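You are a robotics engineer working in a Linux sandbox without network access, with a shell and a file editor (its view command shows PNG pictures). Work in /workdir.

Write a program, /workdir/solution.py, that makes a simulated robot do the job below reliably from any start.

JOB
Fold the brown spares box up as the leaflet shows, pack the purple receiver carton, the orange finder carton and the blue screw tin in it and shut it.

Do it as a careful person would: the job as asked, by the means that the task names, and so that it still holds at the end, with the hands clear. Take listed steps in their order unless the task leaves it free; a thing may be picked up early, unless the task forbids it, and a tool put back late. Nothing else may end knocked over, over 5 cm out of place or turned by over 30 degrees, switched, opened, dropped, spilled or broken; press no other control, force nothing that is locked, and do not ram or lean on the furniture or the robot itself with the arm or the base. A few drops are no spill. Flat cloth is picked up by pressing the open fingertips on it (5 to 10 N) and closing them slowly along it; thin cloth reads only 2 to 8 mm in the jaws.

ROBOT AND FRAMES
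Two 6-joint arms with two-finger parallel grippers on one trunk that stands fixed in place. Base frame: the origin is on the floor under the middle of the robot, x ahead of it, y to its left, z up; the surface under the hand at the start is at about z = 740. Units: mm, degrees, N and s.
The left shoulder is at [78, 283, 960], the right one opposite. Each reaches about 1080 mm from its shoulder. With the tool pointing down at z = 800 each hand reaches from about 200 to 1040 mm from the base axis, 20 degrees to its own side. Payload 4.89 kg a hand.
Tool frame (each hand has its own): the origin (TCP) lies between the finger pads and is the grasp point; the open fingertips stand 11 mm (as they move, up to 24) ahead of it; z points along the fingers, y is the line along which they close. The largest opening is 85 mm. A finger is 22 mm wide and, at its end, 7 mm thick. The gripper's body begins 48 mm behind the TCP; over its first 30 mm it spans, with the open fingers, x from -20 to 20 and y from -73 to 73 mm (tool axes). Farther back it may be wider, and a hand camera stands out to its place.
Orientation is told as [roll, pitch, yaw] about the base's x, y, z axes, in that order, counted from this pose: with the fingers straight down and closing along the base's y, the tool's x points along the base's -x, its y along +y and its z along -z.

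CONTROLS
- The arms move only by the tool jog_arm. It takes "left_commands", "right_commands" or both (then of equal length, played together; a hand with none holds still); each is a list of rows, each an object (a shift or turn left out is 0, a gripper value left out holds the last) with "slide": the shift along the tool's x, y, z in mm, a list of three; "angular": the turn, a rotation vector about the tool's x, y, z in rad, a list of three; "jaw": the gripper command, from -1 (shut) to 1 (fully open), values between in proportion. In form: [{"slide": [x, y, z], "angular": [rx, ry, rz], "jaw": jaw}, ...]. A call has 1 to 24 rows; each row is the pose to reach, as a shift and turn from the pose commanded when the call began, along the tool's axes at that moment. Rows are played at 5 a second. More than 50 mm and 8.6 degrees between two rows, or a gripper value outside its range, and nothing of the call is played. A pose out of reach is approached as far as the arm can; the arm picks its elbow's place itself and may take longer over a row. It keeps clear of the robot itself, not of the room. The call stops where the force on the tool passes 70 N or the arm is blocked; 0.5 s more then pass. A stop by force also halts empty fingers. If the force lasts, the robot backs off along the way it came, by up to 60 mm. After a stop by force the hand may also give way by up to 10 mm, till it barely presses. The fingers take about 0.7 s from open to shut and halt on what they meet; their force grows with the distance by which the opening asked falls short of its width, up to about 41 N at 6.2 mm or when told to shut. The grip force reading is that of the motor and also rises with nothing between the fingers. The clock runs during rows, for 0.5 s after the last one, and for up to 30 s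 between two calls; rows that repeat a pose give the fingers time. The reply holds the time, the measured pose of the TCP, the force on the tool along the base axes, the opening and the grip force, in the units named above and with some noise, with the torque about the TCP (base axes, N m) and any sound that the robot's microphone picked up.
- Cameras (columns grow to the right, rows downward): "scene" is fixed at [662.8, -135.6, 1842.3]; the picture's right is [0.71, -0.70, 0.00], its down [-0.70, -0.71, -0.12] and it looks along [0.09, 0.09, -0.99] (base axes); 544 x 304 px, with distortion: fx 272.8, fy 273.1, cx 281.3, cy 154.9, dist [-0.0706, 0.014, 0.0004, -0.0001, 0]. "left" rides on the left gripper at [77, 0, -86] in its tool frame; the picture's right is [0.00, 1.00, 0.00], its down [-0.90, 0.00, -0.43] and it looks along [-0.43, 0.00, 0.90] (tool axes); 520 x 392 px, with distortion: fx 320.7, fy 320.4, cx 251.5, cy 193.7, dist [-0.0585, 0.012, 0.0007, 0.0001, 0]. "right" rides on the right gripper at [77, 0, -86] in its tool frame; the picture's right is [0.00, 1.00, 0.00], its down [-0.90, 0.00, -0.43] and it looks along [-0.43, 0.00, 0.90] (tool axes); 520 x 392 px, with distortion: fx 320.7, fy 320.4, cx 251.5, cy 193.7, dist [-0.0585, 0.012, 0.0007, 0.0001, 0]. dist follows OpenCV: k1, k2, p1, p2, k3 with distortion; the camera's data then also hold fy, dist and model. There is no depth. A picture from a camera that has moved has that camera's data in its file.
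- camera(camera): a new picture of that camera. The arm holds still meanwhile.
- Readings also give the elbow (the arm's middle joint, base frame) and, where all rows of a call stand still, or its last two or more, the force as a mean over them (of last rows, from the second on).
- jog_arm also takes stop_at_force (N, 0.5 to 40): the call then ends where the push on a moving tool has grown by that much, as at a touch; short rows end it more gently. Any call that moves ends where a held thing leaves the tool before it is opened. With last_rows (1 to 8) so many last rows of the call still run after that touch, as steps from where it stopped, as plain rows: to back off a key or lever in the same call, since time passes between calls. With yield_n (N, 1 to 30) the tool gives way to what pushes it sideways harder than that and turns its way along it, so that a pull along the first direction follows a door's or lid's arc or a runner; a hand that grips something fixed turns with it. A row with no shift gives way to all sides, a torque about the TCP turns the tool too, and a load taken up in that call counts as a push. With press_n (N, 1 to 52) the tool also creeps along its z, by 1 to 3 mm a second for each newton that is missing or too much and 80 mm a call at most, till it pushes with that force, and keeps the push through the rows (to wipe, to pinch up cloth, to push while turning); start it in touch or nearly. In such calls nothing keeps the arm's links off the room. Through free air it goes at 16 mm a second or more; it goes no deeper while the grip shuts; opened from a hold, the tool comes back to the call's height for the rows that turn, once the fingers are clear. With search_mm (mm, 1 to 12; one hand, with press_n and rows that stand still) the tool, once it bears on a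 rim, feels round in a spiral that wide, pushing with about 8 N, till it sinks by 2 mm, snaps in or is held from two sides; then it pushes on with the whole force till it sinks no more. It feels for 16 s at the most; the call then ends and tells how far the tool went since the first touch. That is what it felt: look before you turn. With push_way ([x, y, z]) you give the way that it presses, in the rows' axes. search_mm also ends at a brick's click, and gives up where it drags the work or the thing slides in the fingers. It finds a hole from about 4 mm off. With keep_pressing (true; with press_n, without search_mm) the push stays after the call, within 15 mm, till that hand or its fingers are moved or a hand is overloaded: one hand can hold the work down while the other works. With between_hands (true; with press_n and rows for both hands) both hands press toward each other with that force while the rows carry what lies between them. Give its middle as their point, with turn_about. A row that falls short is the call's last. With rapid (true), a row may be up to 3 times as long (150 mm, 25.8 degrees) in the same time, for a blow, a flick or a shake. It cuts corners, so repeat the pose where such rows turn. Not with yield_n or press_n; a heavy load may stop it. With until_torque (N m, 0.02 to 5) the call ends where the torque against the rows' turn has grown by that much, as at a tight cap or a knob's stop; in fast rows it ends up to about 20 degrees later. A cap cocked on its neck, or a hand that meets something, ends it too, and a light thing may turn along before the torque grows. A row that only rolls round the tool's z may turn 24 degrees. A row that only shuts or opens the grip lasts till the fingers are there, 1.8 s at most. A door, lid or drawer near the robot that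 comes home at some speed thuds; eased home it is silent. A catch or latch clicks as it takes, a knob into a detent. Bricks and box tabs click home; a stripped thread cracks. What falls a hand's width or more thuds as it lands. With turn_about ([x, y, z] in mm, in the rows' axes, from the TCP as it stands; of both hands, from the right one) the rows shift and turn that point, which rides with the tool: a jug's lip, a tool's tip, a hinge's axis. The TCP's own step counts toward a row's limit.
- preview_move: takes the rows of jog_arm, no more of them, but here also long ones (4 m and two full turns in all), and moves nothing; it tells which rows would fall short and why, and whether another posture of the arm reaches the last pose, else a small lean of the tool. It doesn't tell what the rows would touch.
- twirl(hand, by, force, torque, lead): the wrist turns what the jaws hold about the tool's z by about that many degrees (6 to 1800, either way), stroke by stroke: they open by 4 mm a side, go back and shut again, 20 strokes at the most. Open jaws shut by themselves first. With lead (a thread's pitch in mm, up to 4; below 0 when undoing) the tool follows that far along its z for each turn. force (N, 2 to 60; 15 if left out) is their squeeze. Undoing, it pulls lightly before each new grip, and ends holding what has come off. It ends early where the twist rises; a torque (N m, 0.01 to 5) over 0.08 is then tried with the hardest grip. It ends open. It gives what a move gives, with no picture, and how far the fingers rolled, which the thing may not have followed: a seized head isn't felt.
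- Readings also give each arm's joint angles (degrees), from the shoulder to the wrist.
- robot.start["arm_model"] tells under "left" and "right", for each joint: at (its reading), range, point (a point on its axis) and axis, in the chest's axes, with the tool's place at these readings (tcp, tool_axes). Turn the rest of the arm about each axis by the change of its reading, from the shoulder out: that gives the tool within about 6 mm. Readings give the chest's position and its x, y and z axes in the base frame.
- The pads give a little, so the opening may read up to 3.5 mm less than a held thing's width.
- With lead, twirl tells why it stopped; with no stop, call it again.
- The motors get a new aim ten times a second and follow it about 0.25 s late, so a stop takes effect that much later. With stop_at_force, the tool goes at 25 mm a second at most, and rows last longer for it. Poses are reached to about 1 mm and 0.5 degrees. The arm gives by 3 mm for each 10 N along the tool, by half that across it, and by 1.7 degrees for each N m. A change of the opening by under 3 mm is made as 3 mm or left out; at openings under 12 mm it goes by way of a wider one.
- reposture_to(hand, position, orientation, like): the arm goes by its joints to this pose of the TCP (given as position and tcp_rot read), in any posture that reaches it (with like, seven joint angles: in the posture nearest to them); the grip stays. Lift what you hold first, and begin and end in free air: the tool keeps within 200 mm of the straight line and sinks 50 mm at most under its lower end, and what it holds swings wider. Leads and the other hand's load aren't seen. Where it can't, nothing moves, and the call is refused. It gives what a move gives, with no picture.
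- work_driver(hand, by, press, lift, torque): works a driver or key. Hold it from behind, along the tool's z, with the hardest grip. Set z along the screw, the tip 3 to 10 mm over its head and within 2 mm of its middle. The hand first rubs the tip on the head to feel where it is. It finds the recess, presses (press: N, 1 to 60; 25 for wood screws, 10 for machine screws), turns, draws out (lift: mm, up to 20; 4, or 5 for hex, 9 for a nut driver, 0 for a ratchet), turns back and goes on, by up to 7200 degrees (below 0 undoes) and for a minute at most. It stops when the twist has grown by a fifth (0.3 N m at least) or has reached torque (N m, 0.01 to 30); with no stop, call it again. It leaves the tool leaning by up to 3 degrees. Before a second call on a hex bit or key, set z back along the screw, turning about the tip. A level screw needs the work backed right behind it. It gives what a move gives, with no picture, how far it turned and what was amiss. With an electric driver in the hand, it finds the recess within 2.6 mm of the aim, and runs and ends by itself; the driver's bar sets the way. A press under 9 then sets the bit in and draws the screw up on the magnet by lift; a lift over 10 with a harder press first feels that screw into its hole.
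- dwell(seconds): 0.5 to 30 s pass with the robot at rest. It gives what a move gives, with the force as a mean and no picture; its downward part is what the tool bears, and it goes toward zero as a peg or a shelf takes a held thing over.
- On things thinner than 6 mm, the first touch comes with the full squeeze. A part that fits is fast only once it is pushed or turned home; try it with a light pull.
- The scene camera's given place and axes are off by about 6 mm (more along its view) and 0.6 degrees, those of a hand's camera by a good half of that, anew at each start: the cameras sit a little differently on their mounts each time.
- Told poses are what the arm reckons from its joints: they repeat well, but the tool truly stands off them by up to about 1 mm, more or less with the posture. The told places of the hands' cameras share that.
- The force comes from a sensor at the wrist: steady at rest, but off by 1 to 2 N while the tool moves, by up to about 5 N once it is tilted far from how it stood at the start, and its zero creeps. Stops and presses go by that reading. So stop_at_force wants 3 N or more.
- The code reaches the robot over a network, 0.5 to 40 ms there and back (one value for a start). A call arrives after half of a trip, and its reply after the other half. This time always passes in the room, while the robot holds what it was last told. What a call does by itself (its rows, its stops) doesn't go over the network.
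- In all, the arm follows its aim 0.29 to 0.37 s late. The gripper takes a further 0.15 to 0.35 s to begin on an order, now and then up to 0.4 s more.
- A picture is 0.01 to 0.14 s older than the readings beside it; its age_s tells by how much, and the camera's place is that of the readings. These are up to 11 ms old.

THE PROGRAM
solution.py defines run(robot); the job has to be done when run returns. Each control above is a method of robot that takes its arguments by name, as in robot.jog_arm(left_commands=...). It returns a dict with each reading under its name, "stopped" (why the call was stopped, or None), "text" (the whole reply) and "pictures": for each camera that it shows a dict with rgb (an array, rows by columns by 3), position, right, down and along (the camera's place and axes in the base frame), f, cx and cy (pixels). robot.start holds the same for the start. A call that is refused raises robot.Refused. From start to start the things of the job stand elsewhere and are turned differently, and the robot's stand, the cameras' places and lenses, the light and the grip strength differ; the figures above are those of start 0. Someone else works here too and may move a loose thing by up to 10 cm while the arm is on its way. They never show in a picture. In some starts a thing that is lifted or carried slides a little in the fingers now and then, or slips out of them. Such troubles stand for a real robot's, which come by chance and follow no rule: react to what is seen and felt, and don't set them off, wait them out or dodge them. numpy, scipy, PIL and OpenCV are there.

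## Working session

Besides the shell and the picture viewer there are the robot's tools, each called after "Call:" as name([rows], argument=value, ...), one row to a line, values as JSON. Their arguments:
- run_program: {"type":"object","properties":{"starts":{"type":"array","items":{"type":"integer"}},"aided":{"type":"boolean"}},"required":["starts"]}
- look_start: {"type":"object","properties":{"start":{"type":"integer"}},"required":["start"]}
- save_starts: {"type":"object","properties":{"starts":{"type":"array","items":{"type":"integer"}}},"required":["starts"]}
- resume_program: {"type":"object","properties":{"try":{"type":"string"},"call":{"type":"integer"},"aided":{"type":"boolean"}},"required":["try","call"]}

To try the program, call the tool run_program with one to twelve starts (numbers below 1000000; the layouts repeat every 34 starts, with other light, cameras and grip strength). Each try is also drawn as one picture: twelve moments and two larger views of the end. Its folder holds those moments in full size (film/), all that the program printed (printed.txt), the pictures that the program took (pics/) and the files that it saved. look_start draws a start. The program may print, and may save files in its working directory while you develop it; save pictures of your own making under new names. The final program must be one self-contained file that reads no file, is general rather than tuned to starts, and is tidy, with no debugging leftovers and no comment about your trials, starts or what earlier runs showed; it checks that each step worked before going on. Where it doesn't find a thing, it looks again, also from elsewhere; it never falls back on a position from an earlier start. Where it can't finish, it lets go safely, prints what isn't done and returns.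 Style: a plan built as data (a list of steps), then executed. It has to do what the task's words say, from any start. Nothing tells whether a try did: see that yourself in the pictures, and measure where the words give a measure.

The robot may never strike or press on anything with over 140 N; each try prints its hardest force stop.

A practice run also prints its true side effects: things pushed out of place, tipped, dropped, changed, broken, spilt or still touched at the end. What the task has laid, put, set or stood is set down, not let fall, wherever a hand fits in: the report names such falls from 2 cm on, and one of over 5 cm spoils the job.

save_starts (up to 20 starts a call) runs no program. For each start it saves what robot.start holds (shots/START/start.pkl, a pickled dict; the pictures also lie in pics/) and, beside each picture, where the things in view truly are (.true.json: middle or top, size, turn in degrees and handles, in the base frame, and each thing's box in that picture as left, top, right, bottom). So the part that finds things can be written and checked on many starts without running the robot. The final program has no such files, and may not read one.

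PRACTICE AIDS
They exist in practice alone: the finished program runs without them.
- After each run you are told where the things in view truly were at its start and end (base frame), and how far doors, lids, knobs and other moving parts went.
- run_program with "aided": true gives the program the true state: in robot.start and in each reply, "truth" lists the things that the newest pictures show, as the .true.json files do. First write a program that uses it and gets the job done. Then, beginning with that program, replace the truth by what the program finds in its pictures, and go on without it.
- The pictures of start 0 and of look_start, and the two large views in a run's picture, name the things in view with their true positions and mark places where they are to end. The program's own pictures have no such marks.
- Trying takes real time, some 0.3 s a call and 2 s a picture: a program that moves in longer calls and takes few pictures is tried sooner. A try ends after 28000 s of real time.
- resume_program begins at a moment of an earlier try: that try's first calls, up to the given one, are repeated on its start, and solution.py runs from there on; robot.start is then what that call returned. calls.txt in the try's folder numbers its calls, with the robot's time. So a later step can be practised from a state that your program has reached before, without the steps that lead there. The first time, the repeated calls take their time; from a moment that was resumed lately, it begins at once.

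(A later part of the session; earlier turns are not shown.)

```bash
cd /workdir; cat src/30_vision.py
```

```text
# ---------------------------------------------------------------- seeing

CARD_HUE = -56.0
# How far a camera may be off its told place: a turn and a shift on its mount, and a tilt of the arm that bears it.
MOUNT_SPREAD = {'scene': vec(0.6, 0.6, 0.6, 5, 5, 8, 0.001, 0.001),
                **dict.fromkeys(HANDS, vec(0.4, 0.4, 0.4, 3, 3, 7, 0.25, 0.25))}
TCP_IN_CAMERA = vec(0, 32, 110)


def sample(image, pixels):
    """The image at these pixels, interpolated; zero outside it."""
    flat = np.float32(pixels).reshape(-1, pixels.shape[-2], 2)
    values = cv2.remap(np.float32(image), flat, None, cv2.INTER_LINEAR, borderValue=0)
    return values.reshape(pixels.shape[:-1] + image.shape[2:])


def on_grid(centre, count, cell, z):
    """A square of points, count cells to each side of the centre; rows run along y."""
    x, y = np.meshgrid(*(middle + cell * np.arange(-count, count + 1) for middle in centre[:2]))
    return np.dstack([x, y, np.full_like(x, z)])


class Picture:
    """A picture in tones of the table's white, with its camera and the parts that the arms leave open."""

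    def __init__(self, camera, data, mount_error, postures):
        self.camera, self.lens = camera, data['dist']
        self.focal, self.middle = vec(data['f'], data['fy']), vec(data['cx'], data['cy'])
        self.told = Frame(np.column_stack([data['right'], data['down'], data['along']]), data['position'])
        self.correct(mount_error)
        rgb = np.float32(data['rgb']) + 6
        weakest = rgb.min(2)
        tone = rgb / np.median(rgb[weakest >= np.percentile(weakest, 92)], 0)
        self.light = tone.min(2)
        self.chroma = cv2.GaussianBlur(tone[..., ::2] - tone[..., 1:2], (0, 0), 0.6)
        self.strength = np.linalg.norm(self.chroma, axis=2)
        self.open = np.ones(weakest.shape, np.float32)
        for posture in postures:
            for centre, radius in zip(posture.centres, posture.radii):
                depth = self.frame.local(centre)[2]
                if depth > radius + 10:
                    u, v = np.int32(self.project(centre))
                    cv2.circle(self.open, (int(u), int(v)), int(self.focal[0] * (radius / depth + 0.015)), 0, -1)

    def correct(self, mount_error):
        on_mount, of_arm = Rotation.from_rotvec([mount_error[:3], (*mount_error[6:], 0)], degrees=True).as_matrix()
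        pivot = self.told(TCP_IN_CAMERA)
        self.frame = Frame(of_arm, pivot - of_arm @ pivot).then(self.told).then(Frame(on_mount, mount_error[3:6]))

    def project(self, points):
        local = self.frame.local(points)
        x, y = np.moveaxis(np.clip(local[..., :2] / np.maximum(local[..., 2:], 1), -4, 4), -1, 0)
        k1, k2, p1, p2, k3 = self.lens
        r = np.minimum(x * x + y * y, 2.5)
        gain = 1 + r * (k1 + r * (k2 + r * k3))
        return np.stack([x * gain + 2 * p1 * x * y + p2 * (r + 2 * x * x),
                         y * gain + 2 * p2 * x * y + p1 * (r + 2 * y * y)], -1) * self.focal + self.middle

    def colour(self, hue, least=0.0):
        """From 0 to 1, how clearly each pixel has this hue."""
        along, aside = self.chroma @ level(hue)[:2], self.chroma @ level(hue + 90)[:2]
        return np.float32(np.clip((along - 1.8 * abs(aside) - least) / (0.08 - least / 2), 0, 1))

    def bare(self, light=0.55):
        return np.float32((self.light > light) & (self.strength < 0.06))

    def cover(self, parts):
        """The pixels that these convex sets of points cover."""
        mask = np.zeros(self.light.shape, np.float32)
        for pixels in parts:
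            cv2.fillConvexPoly(mask, cv2.convexHull(np.int32(pixels.reshape(-1, 2) * 16)), 1, shift=4)
        return mask

    def search(self, evidence, marks, centre, span, cell, yaws):
        """Slides marks (x, y, height, weight) over the table; gives the score and place of their best match."""
        inner = round(span / cell)
        margin = math.ceil(np.hypot(marks[:, 0], marks[:, 1]).max() / cell) + 1
        heights = np.round(marks[:, 2] / cell) * cell
        layers = {z: sample((2 * evidence - 1) * self.open,
                            self.project(on_grid(centre, inner + margin, cell, TABLE + z))) for z in set(heights)}
        best, size = (-math.inf, None), 2 * inner + 1
        for yaw in yaws:
            shifts = margin + np.int32(np.round(marks[:, :3] @ turn(UP, yaw).T / cell))
            total = sum(np.float32(weight) * layers[z][row:row + size, column:column + size]
                        for (column, row, _), z, weight in zip(shifts, heights, marks[:, 3]))
            _, score, _, (column, row) = cv2.minMaxLoc(total)
            if score > best[0]:
                best = score, {'x': centre[0] + (column - inner) * cell, 'y': centre[1] + (row - inner) * cell,
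                               'yaw': float(yaw)}
        return best


def marks_of(inside, outside):
    """Marks for a search that scores 1 if all inside points show the colour and no outside point does."""
    return np.vstack([np.column_stack([points, np.full(len(points), sign / (2 * len(points)))])
                      for points, sign in ((np.array(inside), 1), (np.array(outside), -1))])


def box_marks(state):
    card = box_points(state)
    grid = on_grid((0, 65), 14, 20.0, 0).reshape(-1, 3)
    apart = (cdist(grid[:, :2], card[:, :2]) - 0.4 * card[:, 2]).min(1)
    return marks_of(card[::len(card) // 130], grid[(apart > 8) & (apart < 32)])


class Body:
    """A thing made of flat plates. Its state holds x, y, yaw and the angles of its folds."""

    def __init__(self, outlines, thickness):
        self.faces, self.spans, following = {}, {}, []
        for name, outline in outlines.items():
            loop = along_outline(outline, 6)
            self.faces[name] = np.array([np.column_stack([loop, np.full(len(loop), z)]) for z in (0, thickness)])
            self.spans[name] = slice(len(following), len(following) + len(loop))
            following += list(len(following) + np.roll(np.arange(len(loop)), -1))
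        self.following = np.array(following)

    def rims(self, picture, state):
        """The pixels of the plates' lower and upper rims."""
        frames = panel_frames(state)
        return picture.project(place_of(state)(np.hstack([frames[name](face) for name, face in self.faces.items()])))

    def cover(self, picture, state):
        rims = self.rims(picture, state)
        return picture.cover(rims[:, span] for span in self.spans.values())

    def edges(self, picture, state):
        """The middles, normals and lengths of the rims' short pieces in the picture."""
        rims = self.rims(picture, state)
        along = (rims[:, self.following] - rims).mean(0)
        length = np.linalg.norm(along, axis=1) + 1e-9
        return (rims + rims[:, self.following]) / 2, along[:, ::-1] * (1, -1) / length[:, None], length

    def outline(self, picture, state, reach):
        """Finds the body's outline against the bare table, within some pixels of where the state puts it."""
        middles, normals, length = self.edges(picture, state)
        piece = np.tile(np.arange(len(length)), 2)
        normals = np.vstack([normals, -normals])
        face = (middles[:, piece] * normals).sum(2).argmax(0)
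        points = middles[face, piece]
        beyond = points[:, None] + normals[:, None] * vec(2.5, 5)[:, None]
        free = sample((1 - self.cover(picture, state)) * picture.open, beyond).min(1) > 0.9
        face, piece, points, normals = (part[free & (length[piece] > 0.8)] for part in (face, piece, points, normals))
        if not len(points):
            return face, piece, points, normals, 0
        offsets = np.arange(-reach, reach + 0.1, 0.5)

        def profile(image, shift):
            return sample(image, points[:, None] + normals[:, None] * (offsets + shift)[:, None])

        rise = profile(picture.light, 0.8) - profile(picture.light, -0.8)
        coloured = np.max([profile(picture.strength, -depth) for depth in (1.5, 3.5, 6)], 0) > 0.07
        rise *= coloured & (profile(picture.bare(), 3) > 0.5)
        peak = (rise / (1 + 0.5 * abs(offsets) / reach)).argmax(1)
        weights = np.maximum(rise - 0.4 * rise.max(1, keepdims=True), 0) * (abs(offsets - offsets[peak, None]) < 1.6)
        found = (rise.max(1) > 0.06) & (weights.sum(1) > 0)
        points = points + normals * (weights @ offsets / (weights.sum(1) + 1e-9))[:, None]
        return face[found], piece[found], points[found], normals[found], len(found)

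    def fit(self, pictures, state, free=None, mounts=None, reaches=(10, 5, 3)):
        """Fits the place, the free folds and, if given, the cameras' mount errors to the outlines.

        Returns the new state and the least share of a picture's expected outline that was found to match."""
        spread = {'x': 15, 'y': 15, 'yaw': 5, **(free or {})}
        cameras = sorted({picture.camera for picture in pictures}) if mounts else []

        def unpacked(values):
            for camera, error in zip(cameras, values[len(spread) + len(pictures):].reshape(-1, 8)):
                mounts[camera] = error * MOUNT_SPREAD[camera]
                for picture in pictures:
                    if picture.camera == camera:
                        picture.correct(mounts[camera])
            return {**state, **{key: state[key] + spread[key] * value for key, value in zip(spread, values)}}

        def misses(values):
            now = unpacked(values)
            return [((self.edges(picture, now)[0][face, piece] - points) * normals).sum(1) + 0.3 * glare
                    for picture, (face, piece, points, normals, _), glare
                    in zip(pictures, outlines, values[len(spread):])]

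        def residuals(values):
            miss = np.hstack(misses(values)) / (0.25 * reach)
            return np.hstack([np.sign(miss) * np.sqrt(np.log1p(miss ** 2)), values])

        values = np.hstack([np.zeros(len(spread) + len(pictures))]
                           + [mounts[camera] / MOUNT_SPREAD[camera] for camera in cameras])
        for reach in reaches:
            outlines = [self.outline(picture, unpacked(values), reach) for picture in pictures]
            values = least_squares(residuals, values, max_nfev=12, ftol=1e-4).x
        return unpacked(values), min(np.count_nonzero(abs(miss) < 1.5) / max(15, outline[4])
                                     for miss, outline in zip(misses(values), outlines))

    def scan(self, picture, state, name, angles):
        """The angle of one fold that best explains the card's colour, its rims and the flutes in its cut edges."""
        evidence = (picture.colour(CARD_HUE) - picture.bare()) * picture.open
        shade = cv2.GaussianBlur(np.log(picture.light), (0, 0), 0.8)
        slope = np.dstack([cv2.Sobel(shade, -1, 1, 0), cv2.Sobel(shade, -1, 0, 1)]) / 8
        flutes = np.minimum(np.sqrt(abs(cv2.cornerMinEigenVal(shade, 5))) / 0.05, 1)
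        flutes *= cv2.blur(picture.colour(CARD_HUE), (5, 5)) > 0.3
        span = self.spans[name]

        def score(angle):
            trial = {**state, name: angle}
            middles, normals, length = self.edges(picture, trial)
            sharp = np.minimum(abs((sample(slope, middles[:, span]) * normals[span]).sum(2)).max(0) / 0.12, 1)
            fluted, seen = (sample(image, middles[:, span].mean(0)) for image in (flutes, picture.open))
            rims = (sharp + 3 * fluted - 0.75) * seen @ length[span]
            return float((self.cover(picture, trial) * evidence).sum()) / 8 + rims

        return float(max(angles, key=score))


BOX = Body({name: panel[3] for name, panel in PANELS.items()}, CARD)


class Item:
    """A thing to pack: its size, its hue, and how far from its middle that hue shows from above."""

    def __init__(self, name, size, hue, least=0.0, round_=False):
        self.name, self.size, self.hue, self.least, self.round = name, vec(*size), hue, least, round_
        half = self.size[:2] / 2
        if round_:
            self.shape = np.array([half * level(a)[:2] for a in range(0, 360, 15)])
        else:
            self.shape = half * np.array([(1, -1), (1, 1), (-1, 1), (-1, -1)])
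        self.body = Body({'floor': self.shape}, size[2])
        rim = along_outline(self.shape, 9)
        inside, outside = (np.column_stack([rim * (half + by) / half, np.full(len(rim), z)])
                           for by, z in ((-3, size[2] - 3), (14, 0)))
        self.marks = marks_of(inside, np.vstack([outside, [(0, 0, size[2])] * 4]) if round_ else outside)
        self.yaws = [0] if round_ else range(0, 180, 10)
        self.points = panel_points(self.shape) + UP * (size[2] - CARD / 2)


# The leaflet is a wedge; its frame has the origin in the middle of its lower edge and y towards its back.
LEAFLET_SLOPE = vec(0, 150, 260)
LEAFLET_MARKS = marks_of(
    *([EX * x + LEAFLET_SLOPE * up for up, row in rows for x in row] for rows in (
        ((0.74, (-165, -140, -52, 51, 150)), (0.455, (-155, -47, 56, 138, 168)), (0.157, (-116, -86, 88, 118))),
        ((0.86, (-150, -50, 50, 150)), (0.6, (-150, -100, 0, 100)), (0.45, (-98, 5)),
         (0.16, (-180, -25, 25, 180)), (0.32, (-150, -100, 0))))))
LEAFLET_POINTS = np.array([vec(x, y, 8) + LEAFLET_SLOPE * k for x in np.linspace(-225, 225, 27)
                           for k in np.linspace(0, 1, 19) for y in np.linspace(-12, 200 - 190 * k, 5 if abs(x) > 220 else 2)])
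```

```bash
cd /workdir; cat src/40_bench.py src/45_eyes.py
```

```text
# ---------------------------------------------------------------- sharing the bench between two arms

ARM_GAP, ELBOW_ROOM, THING_GAP, CARD_GAP, HOVER = 25.0, 90.0, 8.0, 5.0, 80.0
STIFFNESS, HOLD_FORCE = 2.5, 50.0


def thinned(poses, count=6):
    """A few of the poses, among them the first two and the last."""
    return poses[:1] + [poses[k] for k in sorted({round(k) for k in np.linspace(1, len(poses) - 1, count)})]


def gap_between(centres, radii, tree):
    """The gap between a set of balls and a set of points."""
    return float((tree.query(centres)[0] - radii).min())


def hand_gap(pose, tree):
    """The gap between a hand, its pads left out, and a set of points."""
    balls = hand_balls(round(pose.opening))[12:]
    return gap_between(balls[:, :3] @ pose.axes.T + pose.tcp, balls[:, 3], tree)


def holding_pose(spot, lean, direction, facing):
    """A shut fingertip with its corner on the spot, leaning in that direction."""
    towards = level(direction)
    return Pose(spot + FINGER_HALF_WIDTH * (UP * sind(lean) - towards * cosd(lean)),
                leaning(facing * towards, towards, lean))


def holds_on(spots, *states):
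    """The poses, in the box frame, in which a shut hand presses on one of the spots and clears the card."""
    card = cKDTree(np.vstack([box_points(state) for state in states]))
    holds = {key: holding_pose(*key) for key in itertools.product(spots, (15, 30, 42), range(0, 360, 30), (-1, 1))}
    return {key: pose for key, pose in holds.items() if hand_gap(pose, card) > CARD_GAP}


class Demand:
    """What a step asks of the arms, in the box frame.

    ways: the working hand's poses, for each hand and variant; holds: where the other hand may press meanwhile;
    force: how hard; duets: for each variant, pairs of poses that the two hands take at the same time later on."""

    def __init__(self, ways, holds=None, force=HOLD_FORCE, duets=None):
        self.ways = {key: thinned(way) for key, way in ways.items()}
        self.holds, self.force, self.duets = holds, force, duets or {}


def for_both(ways):
    return {(hand, variant): way for hand in HANDS for variant, way in ways.items()}


class Bench:
    """What is known of the table, and the ways of the arms over it."""

    def __init__(self, robot):
        self.arms = Arms(robot)
        self.state = dict.fromkeys([*PANELS, 'x', 'y', 'yaw'], 0.0)
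        self.items, self.fixtures, self.table = {}, {}, None
        self.holder, self.hold_key = None, None

    @property
    def box(self):
        return place_of(self.state)

    def things(self, but=None):
        """Points on everything that stands on the table apart from the box."""
        loose = [place_of(state)(item.points) for item, state in self.items.items() if item is not but]
        return cKDTree(np.vstack([*self.fixtures.values(), *loose]))

    def card(self):
        return cKDTree(self.box(box_points(self.state)))

    def inside_table(self, points):
        """How far these points lie within the table's edge."""
        return -(points[..., :2] @ self.table[:, :2].T + self.table[:, 2]).max(-1)

    # ways through free air

    def route(self, hand, goal):
        """A clear way from where the hand is to the goal, or None."""
        arms, start = self.arms, self.arms.aim[hand]
        other, things, card = arms.posture(OTHER[hand]), self.things(), self.card()

        def gaps(pose):
            posture = arms.posture(hand, pose)
            centres, radii = posture.centres, posture.radii
            if arms.laden[hand]:
                centres, radii = np.vstack([centres, LOAD_BALLS @ pose.axes.T + pose.tip]), np.r_[radii, [12] * 6]
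            return vec(posture.reserve, posture.gap_to(other.centres, other.radii), gap_between(centres, radii, things),
                       gap_between(centres, radii, card), (centres[:, 2] - radii).min() - TABLE)

        wanted = np.minimum(vec(6, ARM_GAP, 15, 12, 12), np.minimum(gaps(start), gaps(goal)) - 3)
        ways = [[]]
        for height in TABLE + vec(0, 110, 170, 240, 320, 400):
            above = [pose.at_height(max(height, start.tip[2], goal.tip[2])) for pose in (start, goal)]
            back = [pose.shifted(-pose.axes[:, 2] * max(0, height - pose.tip[2])) for pose in (start, goal)]
            ways += [above[:1], above[1:], above, back, [above[0], back[1]], [back[0], above[1]]]
            ways += [[ends[0], rest.at_height(above[0].tip[2]), ends[1]]
                     for rest in self.rests(hand)[:2] for ends in (above, back)]
        for way in ways:
            poses = [start]
            for pose in way + [goal]:
                leg = arms.swing(hand, poses[-1], pose)
                if any((gaps(step) < wanted).any() for step in leg):
                    break
                poses += leg
            else:
                return poses[1:]
        return None

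    def rests(self, hand):
        s = HANDS[hand]
        return [Pose(vec(x, s * y, TABLE + z), leaning(level(180 - s * 30)), self.arms.aim[hand].opening)
                for x, y, z in ((520, 300, 200), (420, 200, 200), (450, 480, 200), (330, 330, 330), (450, 480, 380))]

    def park(self, hand, clear_of=()):
        """Takes a hand back to its own side, well clear of these postures of the other arm; tells if it could."""
        things, card = self.things(), self.card()
        for rest in self.rests(hand):
            posture = self.arms.posture(hand, rest)
            if min(gap_between(posture.centres, posture.radii, tree) for tree in (things, card)) > 30 and \
                    all(posture.gap_to(other.centres, other.radii) > ELBOW_ROOM for other in clear_of):
                way = self.route(hand, rest)
                if way:
                    self.arms.glide(hand, *way)
                    return True
        return False

    def travel(self, hand, goal, then=(), park=True):
        """Brings a hand to the goal. An idle arm first makes room for that, and for the poses that follow."""
        other = OTHER[hand]
        postures = [self.arms.posture(hand, pose) for pose in (goal, *then)]
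        idle, busy = self.arms.posture(other), self.holder == other or not park
        crowded = not busy and min(p.gap_to(idle.centres, idle.radii) for p in postures) < ELBOW_ROOM
        way = None if crowded else self.route(hand, goal)
        if not way and not busy and not self.park(other, postures):
            self.park(hand)
            self.park(other, postures)
        way = way or self.route(hand, goal)
        if not way:
            raise Trouble(f'the {hand} hand finds no clear way')
        self.arms.glide(hand, *way)

    # which hand does what

    def room_for(self, hand, poses, things, margin=0):
        """The arm's postures along these poses, or None if one is out of reach or too near a thing."""
        postures = []
        for pose in poses:
            posture = self.arms.posture(hand, pose)
            if not posture.possible(margin) or (postures and abs(posture.spin - postures[-1].spin) > 120) or \
                    gap_between(posture.centres, posture.radii, things) < THING_GAP + margin:
                return None
            postures.append(posture)
        return postures

    def options(self, demand, box, things, margin=0):
        """Yields (merit, hand, variant, hold) for each way to meet a demand with the box at this place."""

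        @functools.lru_cache(maxsize=None)
        def holding(hand, key):
            poses = [demand.holds[key].placed(box)]
            found = self.inside_table(poses[0].tip) > 20 and self.room_for(hand, poses, things, margin)
            return found[0] if found else None

        def in_duet(hand, pair):
            both = [self.room_for(h, [pose.placed(box)], things, margin) for h, pose in zip((hand, OTHER[hand]), pair)]
            return all(both) and both[0][0].gap_to(both[1][0].centres, both[1][0].radii) > ARM_GAP / 2 + margin

        for (hand, variant), way in demand.ways.items():
            way = [pose.placed(box) for pose in way]
            postures = self.room_for(hand, way[::-1], things, margin)
            if not postures or any(pose.tip[2] < TABLE + CARD and self.inside_table(pose.tip) < margin - 15 for pose in way):
                continue
            if not all(in_duet(hand, pair) for pair in demand.duets.get(variant, ())):
                continue
            merit = min(60, *(p.reserve for p in postures)) / 3 - variant[0] \
                - abs(postures[-1].spin - self.arms.posture(hand).spin) / 30
            if demand.holds is None:
                yield merit, hand, variant, None
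                continue
            centres, radii = np.vstack([p.centres for p in postures]), np.hstack([p.radii for p in postures])
            for key in demand.holds:
                posture = holding(OTHER[hand], key)
                gap = posture.gap_to(centres, radii) if posture else 0
                if gap > ARM_GAP + margin:
                    kept = 30 * ((self.holder, self.hold_key) == (OTHER[hand], key))
                    yield merit + min(gap, 70) / 2 + min(posture.reserve, 60) / 6 - key[1] / 5 + kept, hand, variant, key

    def cast(self, demand):
        """The best of the options where the box now stands, or None."""
        return max(self.options(demand, self.box, self.things()), key=lambda option: option[0], default=None)

    # holding the box down

    def hold(self, hand, key, pose, force):
        """Presses the box to the table and keeps it there."""
        arms = self.arms
        self.let_go()
        self.travel(hand, pose.at_height(TABLE + HOVER + 10), [pose])
        arms.glide(hand, pose.shifted(UP * 6))
        if not arms.touch(hand, pose.shifted(UP * -6)):
            raise Trouble('the holding hand does not meet the box')
        self.holder, self.hold_key = hand, key
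        arms.press(hand, force)
        sideways = np.clip(arms.force(hand) * (1, 1, 0) / 4, -4, 4)
        arms.press(hand, force, [arms.aim[hand].shifted(sideways)] * 3, keep=True)

    def let_go(self):
        """Lifts the holding hand off the box, once the other one is out of its way."""
        arms, hand = self.arms, self.holder
        if hand:
            way = in_steps(arms.aim[hand], [arms.aim[hand].at_height(TABLE + HOVER + 10)], 30)
            postures, other = [arms.posture(hand, pose) for pose in way], arms.posture(OTHER[hand])
            if min(posture.gap_to(other.centres, other.radii) for posture in postures) < ARM_GAP:
                self.park(OTHER[hand], postures)
            self.holder = self.hold_key = None
            arms.lift_off(hand, 30)
            arms.glide(hand, way[-1])

    def free_hands(self):
        """Sets down whatever is held, opens a little and lifts both hands off the work."""
        arms = self.arms
        for hand in sorted(HANDS, key=lambda hand: hand == self.holder):
            if hand == self.holder:
                self.let_go()
                continue
            arms.resume_from_readings(hand)
            if arms.laden[hand] and arms.grips(hand):
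                arms.touch(hand, arms.aim[hand].at_height(TABLE + 2))
            arms.laden[hand] = False
            here = arms.measured(hand)
            if hand_gap(here, self.card()) < 40 or here.tip[2] < TABLE + HOVER:
                here = here.opened(min(WIDEST, here.opening + 14))
                arms.play(hand, in_steps(arms.aim[hand], [here] * 4))
                arms.play(hand, in_steps(arms.aim[hand], [here.shifted(-here.axes[:, 2] * 70)], 15))

    # where the box should stand

    def slides(self, stride, gap):
        """Yields the ways, as lists of frames, on which the box can slide to a free place; short ones first."""
        card, tray = box_points(self.state), box_points({}, ['floor', 'back'])[::15]
        footprint, things = cKDTree(card[:, :2]), self.things().data
        things = things[things[:, 2] < TABLE + 50]

        def frame(move):
            return place_of({key: self.state[key] + by for key, by in zip(('x', 'y', 'yaw'), move * stride)})

        @functools.lru_cache(maxsize=None)
        def room(*move):
            box = frame(move)
            return min(footprint.query(box.local(things)[:, :2], distance_upper_bound=25)[0].min(),
                       self.inside_table(box(tray)).min() + 10, self.inside_table(box(card[::20])).min() + 110)

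        costs = {by: norm(vec(*by) * (1, 1, 1.2)) for by in itertools.product((-1, 0, 1), repeat=3)}
        queue, seen = [(0, (0, 0, 0), [])], set()
        while queue:
            length, move, way = heapq.heappop(queue)
            if move in seen or max(abs(vec(*move)) - (10, 10, 8)) > 0:
                continue
            if way and min(room(*point) for point in np.linspace(way[-1], move, 4)[1:]) < min(gap, room(*way[-1]) + 1):
                continue
            seen.add(move)
            way = way + [move]
            if len(way) > 1 and room(*move) > 1.5 * gap:
                yield [frame(point) for point in way]
            for by, cost in costs.items():
                heapq.heappush(queue, (length + cost, tuple(a + b for a, b in zip(move, by)), way))

    def better_place(self, demands, grips, stride, gap):
        """A hand, a grip and a way to the place at which the longest run of these demands can be met."""
        things, best, longest = self.things(), None, 0
        for way in self.slides(stride, gap):
            def met(demand):
                return next(self.options(demand, way[-1], things, margin=gap * 2 / 3), None)

            if not all(met(demand) for demand in demands[longest::-1]):
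                continue
            for (hand, _), grip in grips.items():
                if self.room_for(hand, [grip.placed(frame) for frame in way], things):
                    best = hand, grip, way
                    longest += len(list(itertools.takewhile(met, demands[longest:])))
                    break
            if longest == len(demands):
                break
        return best


# ---------------------------------------------------------------- looking

STANDS = ((330, 400, 380), (640, 150, 400), (620, 480, 380))
CLEAR_VIEW = turn(EY, 14)


def visible_share(eye, axes, points, centres, radii):
    """The share of the points that a hand camera sees past these balls."""
    rays = points - eye
    length = np.linalg.norm(rays, axis=1)
    local = rays @ axes @ turn(EY, -25.5)
    in_frame = (abs(local[:, 0]) < 0.57 * local[:, 2]) & (abs(local[:, 1]) < 0.75 * local[:, 2])
    apart = np.linalg.norm(centres - eye, axis=1)
    along = rays / length[:, None] @ (centres - eye).T
    hidden = (apart > radii + 20) & (along > 0) & (along < length[:, None]) & (apart ** 2 - along ** 2 < (radii + 4) ** 2)
    return float(np.mean(in_frame & ~hidden.any(1)))


class Eyes:
    """Finds the things, and measures the box's place and folds."""

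    def __init__(self, bench, items):
        self.bench, self.arms, self.items = bench, bench.arms, items
        self.mounts = {camera: np.zeros(8) for camera in MOUNT_SPREAD}

    def picture(self, camera):
        arms = self.arms
        if camera in HANDS:
            arms.play(camera, [arms.aim[camera]])
            if norm(arms.measured(camera).tcp - arms.aim[camera].tcp) > 1.5:
                arms.resume_from_readings(camera)
        data = arms.robot.camera(camera=camera)['pictures'][camera]
        return Picture(camera, data, self.mounts[camera], [arms.posture(hand, arms.measured(hand)) for hand in HANDS])

    def view(self, hand, target, eye, point_sets, facings=range(0, 360, 30)):
        """A picture from the hand's camera, from the place near the eye that shows the points best."""
        bench, arms = self.bench, self.arms
        other, things, card = arms.posture(OTHER[hand]), bench.things(), bench.card()
        spin = arms.posture(hand).spin
        shifts = [vec(0, 0, 0)] + [level(a) * r for r in (50, 120) for a in range(0, 360, 60)]
        choices = []
        for shift, rise, facing in itertools.product(shifts, (0, 70), facings):
            at = eye + shift + UP * rise
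            axes = tool_axes(target - at, level(facing)) @ CLEAR_VIEW
            pose = Pose(at + axes @ (UP * tip_ahead(0) - CAMERA_AT), axes)
            posture = arms.posture(hand, pose)
            centres, radii = posture.centres, posture.radii
            if posture.possible(5) and (bench.holder is None or posture.gap_to(other.centres, other.radii) > ARM_GAP) \
                    and min(gap_between(centres, radii, things), gap_between(centres, radii, card)) > 25:
                if bench.holder:
                    centres, radii = np.vstack([centres, other.centres]), np.hstack([radii, other.radii])
                seen = np.mean([visible_share(at, axes, points, centres, radii) for points in point_sets])
                choices.append((100 * seen - norm(shift) / 5 - rise / 12 - abs(posture.spin - spin) / 10, pose))
        for _, pose in sorted(choices, key=lambda choice: -choice[0])[:12]:
            if bench.holder is None or bench.route(hand, pose):
                bench.travel(hand, pose, [pose.shifted((target - pose.tip) * 0.6)])
                return self.picture(hand)
        raise Trouble(f'the {hand} hand finds no place to look from')

    def overviews(self):
        """Pictures of the whole table, with the arms in one place after another."""
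        bench, arms = self.bench, self.arms
        bench.let_go()
        for x, y, z in STANDS:
            for hand, s in sorted(HANDS.items(), key=lambda pair: -pair[1] * arms.aim[pair[0]].tip[1]):
                stand = Pose(vec(x, s * y, TABLE + z), leaning(level(180 - s * 20)))
                if bench.fixtures:
                    bench.travel(hand, stand)
                else:
                    arms.glide(hand, arms.aim[hand].opened(0).at_height(max(stand.tip[2], arms.aim[hand].tip[2])))
                    arms.glide(hand, *arms.swing(hand, arms.aim[hand], stand))
            for camera in MOUNT_SPREAD:
                yield self.picture(camera)

    # the box

    def find_box(self, picture, guesses=({},)):
        """Searches the whole table for the box, in each of the guessed shapes."""
        found = []
        for guess in guesses:
            state = {**self.bench.state, **guess}
            score, place = picture.search(picture.colour(CARD_HUE), box_marks(state), (700, 0), 550, 10, range(0, 360, 4))
            found.append((score, {**state, **place}))
        score, state = max(found, key=lambda result: result[0])
        if score > 0.55:
            self.bench.state.update(BOX.fit([picture], state, reaches=(8, 4))[0])
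        return score > 0.55

    def measure(self, picture, scans, guesses=({},)):
        """Updates the box's place, and the folds named in scans, from a picture; tells whether the model fits it."""
        results = []
        for guess in guesses:
            known = {**self.bench.state, **guess}
            _, place = picture.search(picture.colour(CARD_HUE), box_marks(known), (known['x'], known['y']), 140, 5,
                                      known['yaw'] + np.arange(-39, 40, 3))
            free = {name: 10 if name in scans else 1.5 for name in PANELS if name in scans or known[name]}
            starts = [BOX.fit([picture], state, reaches=(12,))[0] for state in (known, {**known, **place})]
            for state in starts[:1 if apart(*starts) < 3 else 2]:
                for name, (low, high) in scans.items():
                    state[name] = BOX.scan(picture, state, name, np.arange(low, high + 1, 2.0))
                results.append(BOX.fit([picture], state, free, reaches=(6, 3)))
        state, match = max(results, key=lambda result: result[1])
        if match > 0.55:
            self.bench.state.update(state)
        return match > 0.55

    def view_box(self, hand, target, eye, names=()):
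        box, state = self.bench.box, self.bench.state
        point_sets = [box(box_points(state)[::25])] + [box(box_points(state, [name])[::3]) for name in list(names)[:1]]
        return self.view(hand, box(target), box(eye), point_sets)

    def look(self, hand, target=None, eye=None, scans=None, guesses=({},)):
        """Measures the box with a hand's camera; if that fails, from higher up, and then after finding it anew."""
        scans, target = scans or {}, vec(0, 30, 0) if target is None else target
        eye = target + UP * 320 if eye is None else eye
        for attempt in range(3):
            if attempt == 2 and not any(self.find_box(picture, guesses) for picture in self.overviews()):
                break
            if self.measure(self.view_box(hand, target, eye + UP * 70 * min(attempt, 1), scans), scans, guesses):
                return
        raise Trouble('the box is not where and as it should be')

    # the other things

    def unexplained(self, picture):
        """The part of a picture that neither the box nor the leaflet covers."""
        leaflet = [picture.project(points) for name, points in self.bench.fixtures.items() if name == 'leaflet']
        return (1 - BOX.cover(picture, self.bench.state)) * (1 - picture.cover(leaflet))

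    def find_leaflet(self, picture):
        evidence = picture.colour(CARD_HUE, 0.04) * (1 - BOX.cover(picture, self.bench.state))
        score, place = picture.search(evidence, LEAFLET_MARKS, (750, 0), 750, 8, range(0, 360, 4))
        if score > 0.5:
            _, place = picture.search(cv2.GaussianBlur(evidence, (0, 0), 2.5), LEAFLET_MARKS, (place['x'], place['y']),
                                      30, 3, place['yaw'] + np.arange(-8, 9))
            self.bench.fixtures['leaflet'] = place_of(place)(LEAFLET_POINTS)
        return score > 0.5

    def find_item(self, item, picture, near=None, span=130):
        """The item's place if the picture shows it, near the given point or anywhere on the table."""
        evidence = picture.colour(item.hue, item.least)
        if near is None:
            top = picture.cover([picture.project(self.table_points())])
            leaflet = picture.cover([picture.project(self.bench.fixtures['leaflet'])])
            score, place = picture.search(evidence * top * (1 - leaflet), item.marks, (650, 0), 600, 4, item.yaws)
        else:
            score, place = picture.search(evidence, item.marks, near, span, 2, item.yaws)
        return place if score > 0.6 else None

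    def table_points(self):
        grid = on_grid((650, 0), 30, 20.0, TABLE).reshape(-1, 3)
        return grid[self.bench.inside_table(grid) > -20]

    def chart(self, picture):
        """Outlines the table, and marks whatever else lies on it."""
        bench = self.bench
        grid = on_grid(bench.box.origin, 170, 4.0, TABLE)
        pixels, rest = picture.project(grid), self.unexplained(picture) * picture.open
        bare = cv2.morphologyEx(np.uint8(sample(picture.bare(0.62) * rest, pixels) > 0.6), cv2.MORPH_OPEN, np.ones((4, 4)))
        blank = cv2.dilate(np.uint8(sample(BOX.cover(picture, bench.state), pixels) > 0.5), np.ones((7, 7)))
        labels = cv2.connectedComponents(bare | blank, connectivity=4)[1]
        top = (labels == labels[170, 170]) & (bare > 0)
        if top.sum() < 3000:
            return False
        bench.table = ConvexHull(grid[top][:, :2]).equations
        other = sample((1 - picture.bare()) * cv2.erode(rest, np.ones((5, 5))), pixels) > 0.8
        self.clutter = grid[other & (bench.inside_table(grid) > 20)][::2]
        return True

    def calibrate(self, overview):
        """Finds how far the cameras are off, from views of the flat blank: high and low, and both ways round."""
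        bench, pictures, match = self.bench, [overview], 0
        for height, y, hands in ((400, 60, HANDS), (200, 110, reversed(HANDS))):
            for hand, facing in itertools.product(hands, (0, 180)):
                target, card = bench.box(vec(0, y, 0)), bench.box(box_points({})[::25])
                with contextlib.suppress(Trouble):
                    pictures.append(self.view(hand, target, target + UP * height, [card[cdist(card, [target])[:, 0] < height]],
                                              bench.state['yaw'] + facing + vec(0, -30, 30)))
                    if len(pictures) == 2:
                        self.measure(pictures[-1], {})
            state, match = BOX.fit(pictures, bench.state, mounts=self.mounts, reaches=(14, 9, 5, 3))
            bench.state.update(state)
        return match > 0.6

    def survey(self):
        """Finds the blank, the leaflet, the table and the things to pack, and calibrates the cameras."""
        bench = self.bench
        for _ in range(3):
            overview = next((picture for picture in self.overviews()
                             if self.find_box(picture) and self.find_leaflet(picture)), None)
            if overview is None:
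                raise Trouble('the flat box and its leaflet are not to be seen')
            if self.calibrate(overview) and self.find_leaflet(overview) and self.chart(overview):
                break
        else:
            raise Trouble('the cameras do not agree on where the box lies')
        self.find_items(self.items, [overview])
        for state in bench.items.values():
            self.clutter = self.clutter[np.linalg.norm(self.clutter - place_of(state).origin, axis=1) > 60]
        bench.fixtures['clutter'] = np.vstack([self.clutter + UP * z for z in (5, 30, 55)])

    def find_items(self, items, pictures=()):
        missing = list(items)
        for picture in itertools.chain(pictures, self.overviews()):
            for item in list(missing):
                place = self.find_item(item, picture)
                if place:
                    self.bench.items[item] = place
                    missing.remove(item)
            if not missing:
                return
        raise Trouble(f'the {missing[0].name} is not to be seen')
```

```bash
cd /workdir; sed -n 1,330p src/60_steps.py
```

```text
# ---------------------------------------------------------------- the steps

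SIGNS = (1, -1)
LID_SPOTS = [(x, y, CARD) for x in (0, -30, 30) for y in (-25, 0)]
RIM_HOLD = (0, -72.5, 51), 45, 270, 1


def corner(point, out, lean=0.0, facing=1):
    """A shut fingertip with its corner at the point, standing on the side 'out' of it and leaning that way."""
    return Pose(point + FINGER_HALF_WIDTH * (out * cosd(lean) - UP * sind(lean)), leaning(facing * out, out, lean))


def front_pad(facing, y, z, lean, opening):
    """Open fingers that close along the box's y and lean to its front, with the front pad's tip at (y, z)."""
    across = vec(0, cosd(lean), sind(lean))
    return Pose(vec(0, y, z) + across * opening / 2, leaning(facing * EX, -EY, lean), opening)


class Step:
    """One step on the box. A variant is a tuple that begins with what speaks against it."""

    label = ''
    outcome = {}
    mishaps = []
    scans = {}
    target = eye = None

    def demand(self, bench, state):
        raise NotImplementedError

    def perform(self, bench, eyes, hand, variant):
        raise NotImplementedError

    def worked(self, state):
        raise NotImplementedError

    def check(self, bench, eyes, hand):
        bench.state.update(self.outcome)
        eyes.look(hand, self.target, self.eye, self.scans, [self.outcome] + self.mishaps)
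        return self.worked(bench.state)

    @staticmethod
    def approach(bench, hand, way):
        way = [pose.placed(bench.box) for pose in thinned(way)]
        bench.travel(hand, way[0], way[1:])

    @staticmethod
    def follow(bench, hand, poses, step=ROW_MM):
        bench.arms.glide(hand, *(pose.placed(bench.box) for pose in poses), step=step)


class Lift(Step):
    """A shut fingertip prises a flat panel up by its cut edge, then gets behind it and pushes it over."""

    crease = out = reach = dwell = None
    radius = prise_to = bite = None

    def at(self, facing, across, z, lean=0.0):
        return corner(self.crease + self.out * across + UP * z, self.out, lean, facing)

    def lies_low(self, state):
        raise NotImplementedError

    def way(self, state, variant):
        raise NotImplementedError

    def retreat(self, way):
        raise NotImplementedError

    def bear_on_edge(self, bench, hand, facing):
        """Feels for the card's top and then its edge, and bears on that. Returns how far they are off the plan."""
        arms, out = bench.arms, bench.box.axes @ self.out
        over, start = (self.at(facing, self.reach + by, 0).placed(bench.box) for by in (-6, 7))
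        arms.glide(hand, over.shifted(UP * 12))
        if not arms.touch(hand, over.shifted(-UP), 3):
            raise Trouble('the fingertip does not meet the card')
        top = arms.measured(hand).tip[2]
        rise = np.clip(top - TABLE - CARD, -1.5, 1) - 1.5
        arms.glide(hand, over.at_height(top + 3), start.at_height(top + 3), *[start.shifted(UP * rise)] * 2)
        arms.glide(hand, *[start.shifted(UP * rise - out * 8)] * 2, step=4)
        for _ in range(7):
            short = self.bite - arms.force(hand) @ out
            if short < 2:
                break
            arms.play(hand, [arms.aim[hand].shifted(-out * min(3, short / STIFFNESS))] * 2)
        return self.out * np.clip((arms.measured(hand).tip - start.tip) @ out + 7, -5, 5) + UP * (rise + 1)

    def prise(self, bench, hand, facing):
        """Bends the edge up by friction, far enough for it to stay off the table. Returns its offset from the plan."""
        arms, arc = bench.arms, []
        for a in range(5, self.prise_to + 1, 5):
            r = self.radius - self.bite / STIFFNESS - 0.1 * a
            arc.append((self.reach - self.radius + r * cosd(a), 0.5 + (r + 2) * sind(a)))
        for _ in range(3):
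            offset = self.bear_on_edge(bench, hand, facing)
            self.follow(bench, hand, [self.at(facing, *point).shifted(offset) for point in arc + arc[-1:]])
            held = norm(arms.force(hand)) > 2.5
            self.follow(bench, hand, [self.at(facing, self.reach + 10, arc[-1][1]).shifted(offset)], step=10)
            if held:
                break
        return offset

    def perform(self, bench, eyes, hand, variant):
        way = self.way(bench.state, variant)
        self.approach(bench, hand, way)
        if self.lies_low(bench.state):
            offset = self.prise(bench, hand, variant[1])
            way = [pose.shifted(offset) for pose in way]
        self.follow(bench, hand, way[1:2] + way[1:])
        if norm(bench.arms.force(hand)) > 2.5:
            bench.arms.wait(self.dwell)
        self.follow(bench, hand, self.retreat(way), step=20)


class Crease(Lift):
    """Bends a single panel so far over that it springs back to where it should stand."""

    prise_to, bite = 30, 19.0

    def __init__(self, name, crease, out, reach, spots, over, dwell, least, rest):
        self.label, self.name = f'fold the {name} up', name
        self.crease, self.out, self.spots = vec(*crease, 0), out, spots
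        self.reach = self.radius = reach
        self.over, self.dwell, self.least = over, dwell, least
        self.outcome, self.scans, self.mishaps = {name: rest}, {name: (0, 120)}, [{name: 0}]
        self.target = self.crease - out * (45 if rest > 80 else 0)
        self.eye = self.target + UP * 290

    def lies_low(self, state):
        return state[self.name] < 40

    def way(self, state, variant):
        final_lean, facing = variant
        r = self.reach * sind(50)
        if self.lies_low(state):
            points = [(self.reach + 7, 1.5)]
            for a in range(5, 51, 5):
                rho = self.reach - 4 - 0.08 * a
                points.append((rho * cosd(a) + 1.5 * sind(a), rho * sind(a) - 1.5 * cosd(a) + 0.08 * a))
        else:
            points = [(self.reach, r - 10), (self.reach * cosd(50), r - 4)]
        points += [(self.reach * cosd(a) - 2, r) for a in (65, 78)]
        points += [(r * cosd(a) + 1.5 * sind(a), 1.5 + r * sind(a) - 1.5 * cosd(a), min(5 * k, final_lean))
                   for k, a in enumerate(np.linspace(95, self.over, 7))]
        return [self.at(facing, *point) for point in [(points[0][0], HOVER)] + points]

    def retreat(self, way):
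        clear = way[-7].shifted(self.out * 40 + UP * 5)
        return way[-2:-8:-1] + [clear, clear.at_height(HOVER)]

    def demand(self, bench, state):
        states = [{**state, self.name: angle} for angle in (90, (90 + self.over) / 2, self.over)]
        return Demand(for_both({variant: self.way(state, variant) for variant in itertools.product((0, 10), (1, -1))}),
                      holds_on(self.spots, *states))

    def worked(self, state):
        short = self.least - state[self.name]
        if 0 < short < 30:
            self.over, self.dwell = min(172, self.over + (short + 3) / 0.6), min(30, self.dwell + 8)
        return short <= 0


def floor_spots(s):
    return [(-s * x, y, CARD) for x in (35, 55) for y in (0, -40, 40)]


def side_wall(s):
    side = NAMED_SIDE[s]
    step = Crease(side + ' side', (s * SIDE_X, 0), s * EX, SIDE_H, floor_spots(s), over=162, dwell=20, least=80, rest=92)
    for ear in (side + ' front ear', side + ' back ear'):
        step.outcome[ear], step.scans[ear], step.mishaps[0][ear] = -38, (-60, 30), 0
    return step


def lid_wing(s):
    spots = [(-s * x, y, CARD) for x in (25, 50) for y in (205, 170, 235)]
    return Crease(NAMED_SIDE[s] + ' wing', (s * WING_X, 205), s * EX, WING_END - WING_X, spots,
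                  over=166, dwell=7, least=82, rest=94)


def lid_flap():
    """The flap is only half creased: its spring against the front wall is what keeps the lid shut."""
    spots = [(x, y, CARD) for x in (0, -30, 30) for y in (150, 180)]
    return Crease('flap', (0, FLAP_Y), EY, FLAP_END - FLAP_Y, spots, over=112, dwell=0.5, least=42, rest=54)


class Ear(Step):
    """A shut fingertip sweeps round an ear's crease and takes the ear along."""

    def __init__(self, s, end):
        self.s, self.end, self.side = s, end, NAMED_SIDE[s] + ' side'
        self.name = NAMED_SIDE[s] + (' front ear' if end < 0 else ' back ear')
        self.label = f'turn the {self.name} in'
        self.outcome, self.scans = {self.name: 82}, {self.name: (-50, 120), self.side: (60, 110)}
        self.target = vec(s * 45, end * 30, 0)
        self.eye = self.target + UP * 290

    def way(self, state, variant):
        s, end, axes = self.s, self.end, leaning(level(variant[1]))
        crease = vec(s * (SIDE_X + 20 / math.tan(math.radians(state[self.side]))), end * EAR_Y, 14)
        poses = []
        for a in np.linspace(min(state[self.name], 50) - 16, 160, 14):
            along, behind = vec(-s * sind(a), end * cosd(a), 0), vec(s * cosd(a), end * sind(a), 0)
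            stand_off = 1.5 + FINGER_HALF_WIDTH * abs(behind @ axes[:, 0]) + SHUT_HALF_THICK * abs(behind @ axes[:, 1])
            poses.append(Pose(crease + 37 * along + stand_off * behind, axes))
        return [poses[0].at_height(HOVER)] + poses

    def demand(self, bench, state):
        ways = {(cost, facing): self.way(state, (cost, facing)) for cost, facing in ((0, 0), (0, 180), (5, 90), (5, 270))}
        return Demand(for_both(ways), holds_on(floor_spots(self.s), *({**state, self.name: a} for a in (90, 160))))

    def perform(self, bench, eyes, hand, variant):
        way = self.way(bench.state, variant)
        self.approach(bench, hand, way)
        self.follow(bench, hand, way[1:])
        back = self.way({**bench.state, self.name: 50}, variant)
        self.follow(bench, hand, back[-2:2:-2] + [back[3].at_height(HOVER)])

    def worked(self, state):
        return state[self.name] > 66


FRONT_SPOTS = [(0, 50, CARD), (0, 35, CARD)]
FRONT_SCANS = {'front': (0, 96), 'top': (0, 100), 'inner': (0, 110)}


class FrontWall(Lift):
    """Stands the front wall up against the ears, bends its top over them and presses that crease flat."""

    label = 'stand the front wall up'
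    crease, out, reach, dwell = vec(0, -WALL_Y, 0), -EY, -INNER_END - WALL_Y, 10
    radius, prise_to, bite = 49.0, 50, 14.0
    outcome, scans = {'front': 52, 'top': 50, 'inner': 15}, FRONT_SCANS
    mishaps = [{'front': 0, 'top': 0, 'inner': 0}]
    target, eye = vec(0, -50, 0), vec(0, -50, 320)

    def lies_low(self, state):
        return state['front'] < 22

    def way(self, state, variant):
        if self.lies_low(state):
            points = [(108, 2, 0), (102, 7, 15), (93, 7, 15), (86, 14, 22), (78, 22, 29), (69, 30, 35), (59, 37, 35),
                      (48, 43, 35), (37, 49, 29), (26, 54, 22), (15, 58, 15), (5, 60, 8), (-4, 62, 0)]
        else:
            points = [(110, 13, 0)] + [(38 * cosd(a) + 1.5, 38 * sind(a), 0) for a in range(20, 91, 10)] + [(1, 62, 0)]
        points += [(-21 * sind(a), 49.5 + 21 * cosd(a), 0) for a in range(30, 91, 15)] + [(-22, z, 0) for z in (44, 39)]
        return [self.at(variant[1], *point) for point in [(110, HOVER, 0)] + points]

    def retreat(self, way):
        return [way[-1].shifted(vec(0, y, z)) for y, z in ((0, 16), (-5, 30), (-35, 60), (-60, 80))]

    def demand(self, bench, state):
        return Demand(for_both({(0, facing): self.way(state, (0, facing)) for facing in SIGNS}),
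                      holds_on(FRONT_SPOTS, state, {**state, 'front': 90, 'top': 70, 'inner': 20}))

    def worked(self, state):
        return state['front'] > 35 and state['front'] + state['top'] + state['inner'] > 75


class InnerWall(Step):
    """One pad backs the front wall while the other rolls the inner wall down over the ears, into its slots."""

    label = 'roll the inner wall in'
    outcome, scans = {'front': 90, 'top': 80, 'inner': 100}, {'front': (30, 96)}
    target, eye = vec(0, -30, 0), vec(0, -30, 300)

    @staticmethod
    def way(state, variant):
        outer_pad = functools.partial(front_pad, variant[1])

        def on_wall(angle, off):
            return -WALL_Y - 40 * cosd(angle) - off * sind(angle), 1.5 + 40 * sind(angle) - off * cosd(angle)

        wall, face = min(state['front'], 60), -WALL_Y
        first = outer_pad(*on_wall(wall, 11), 45, 80)
        poses = [first.shifted(-first.axes[:, 2] * 60), first]
        poses += [outer_pad(*on_wall(a, 1.5), 48, w) for a, w in zip(np.linspace(wall, 92, 6), np.linspace(80, 72, 6))]
        return poses + [outer_pad(face, z, lean, w) for z, lean, w in (
            (45, 48, 58), (45, 48, 43), (44, 32, 43), (43, 16, 43), (40, 2, 43), (32, 0, 36), (24, 0, 31), (6, 0, 31),
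            (7, 0, 26), (8, 0, 21), (9, 0, 16), (10, 0, 12), (10, 0, 8))]

    def demand(self, bench, state):
        return Demand(for_both({(0, facing): self.way(state, (0, facing)) for facing in (1, -1)}),
                      holds_on(FRONT_SPOTS, state, {**state, 'front': 90, 'top': 90, 'inner': 0}))

    def perform(self, bench, eyes, hand, variant):
        way = self.way(bench.state, variant)
        self.approach(bench, hand, way)
        self.follow(bench, hand, way[1:8])
        for pose in way[8:]:
            self.follow(bench, hand, [pose] * 3, step=7)
            if bench.arms.measured(hand).opening > pose.opening + 8:
                raise Trouble('the inner wall jams between the fingers')
        pinch = way[-1].shifted(EY)
        self.follow(bench, hand, [pinch.opened(0)] * 4)
        self.follow(bench, hand, [pinch.opened(30)] * 4)
        self.follow(bench, hand, [pinch.opened(30).at_height(HOVER)])

    def worked(self, state):
        if state['front'] < 80:
            state.update(top=50, inner=55)
        return state['front'] >= 80


class Tabs(Step):
    """A shut fingertip presses the top of the front wall down until both tabs are home."""

    label = 'press the tabs home'
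    outcome, scans = {'front': 90, 'top': 92, 'inner': 87}, {'front': (30, 96)}
    target, eye = vec(0, -10, 0), vec(0, -10, 320)

    @staticmethod
    def way(variant):
        return [Pose(vec(0, -70, z), leaning(variant[1] * EX)) for z in (HOVER, 60, 45)]

    def demand(self, bench, state):
        return Demand(for_both({(0, facing): self.way((0, facing)) for facing in (1, -1)}))

    def perform(self, bench, eyes, hand, variant):
        arms, way = bench.arms, self.way(variant)
        self.approach(bench, hand, way)
        self.follow(bench, hand, way[1:2])
        if not arms.touch(hand, way[2].placed(bench.box)):
            raise Trouble('the fingertip misses the top of the front wall')
        for force in (12, 28, 40):
            arms.press(hand, force)
            self.height = arms.measured(hand).tip[2] - TABLE
            if 'click' in arms.reply['text']:
```

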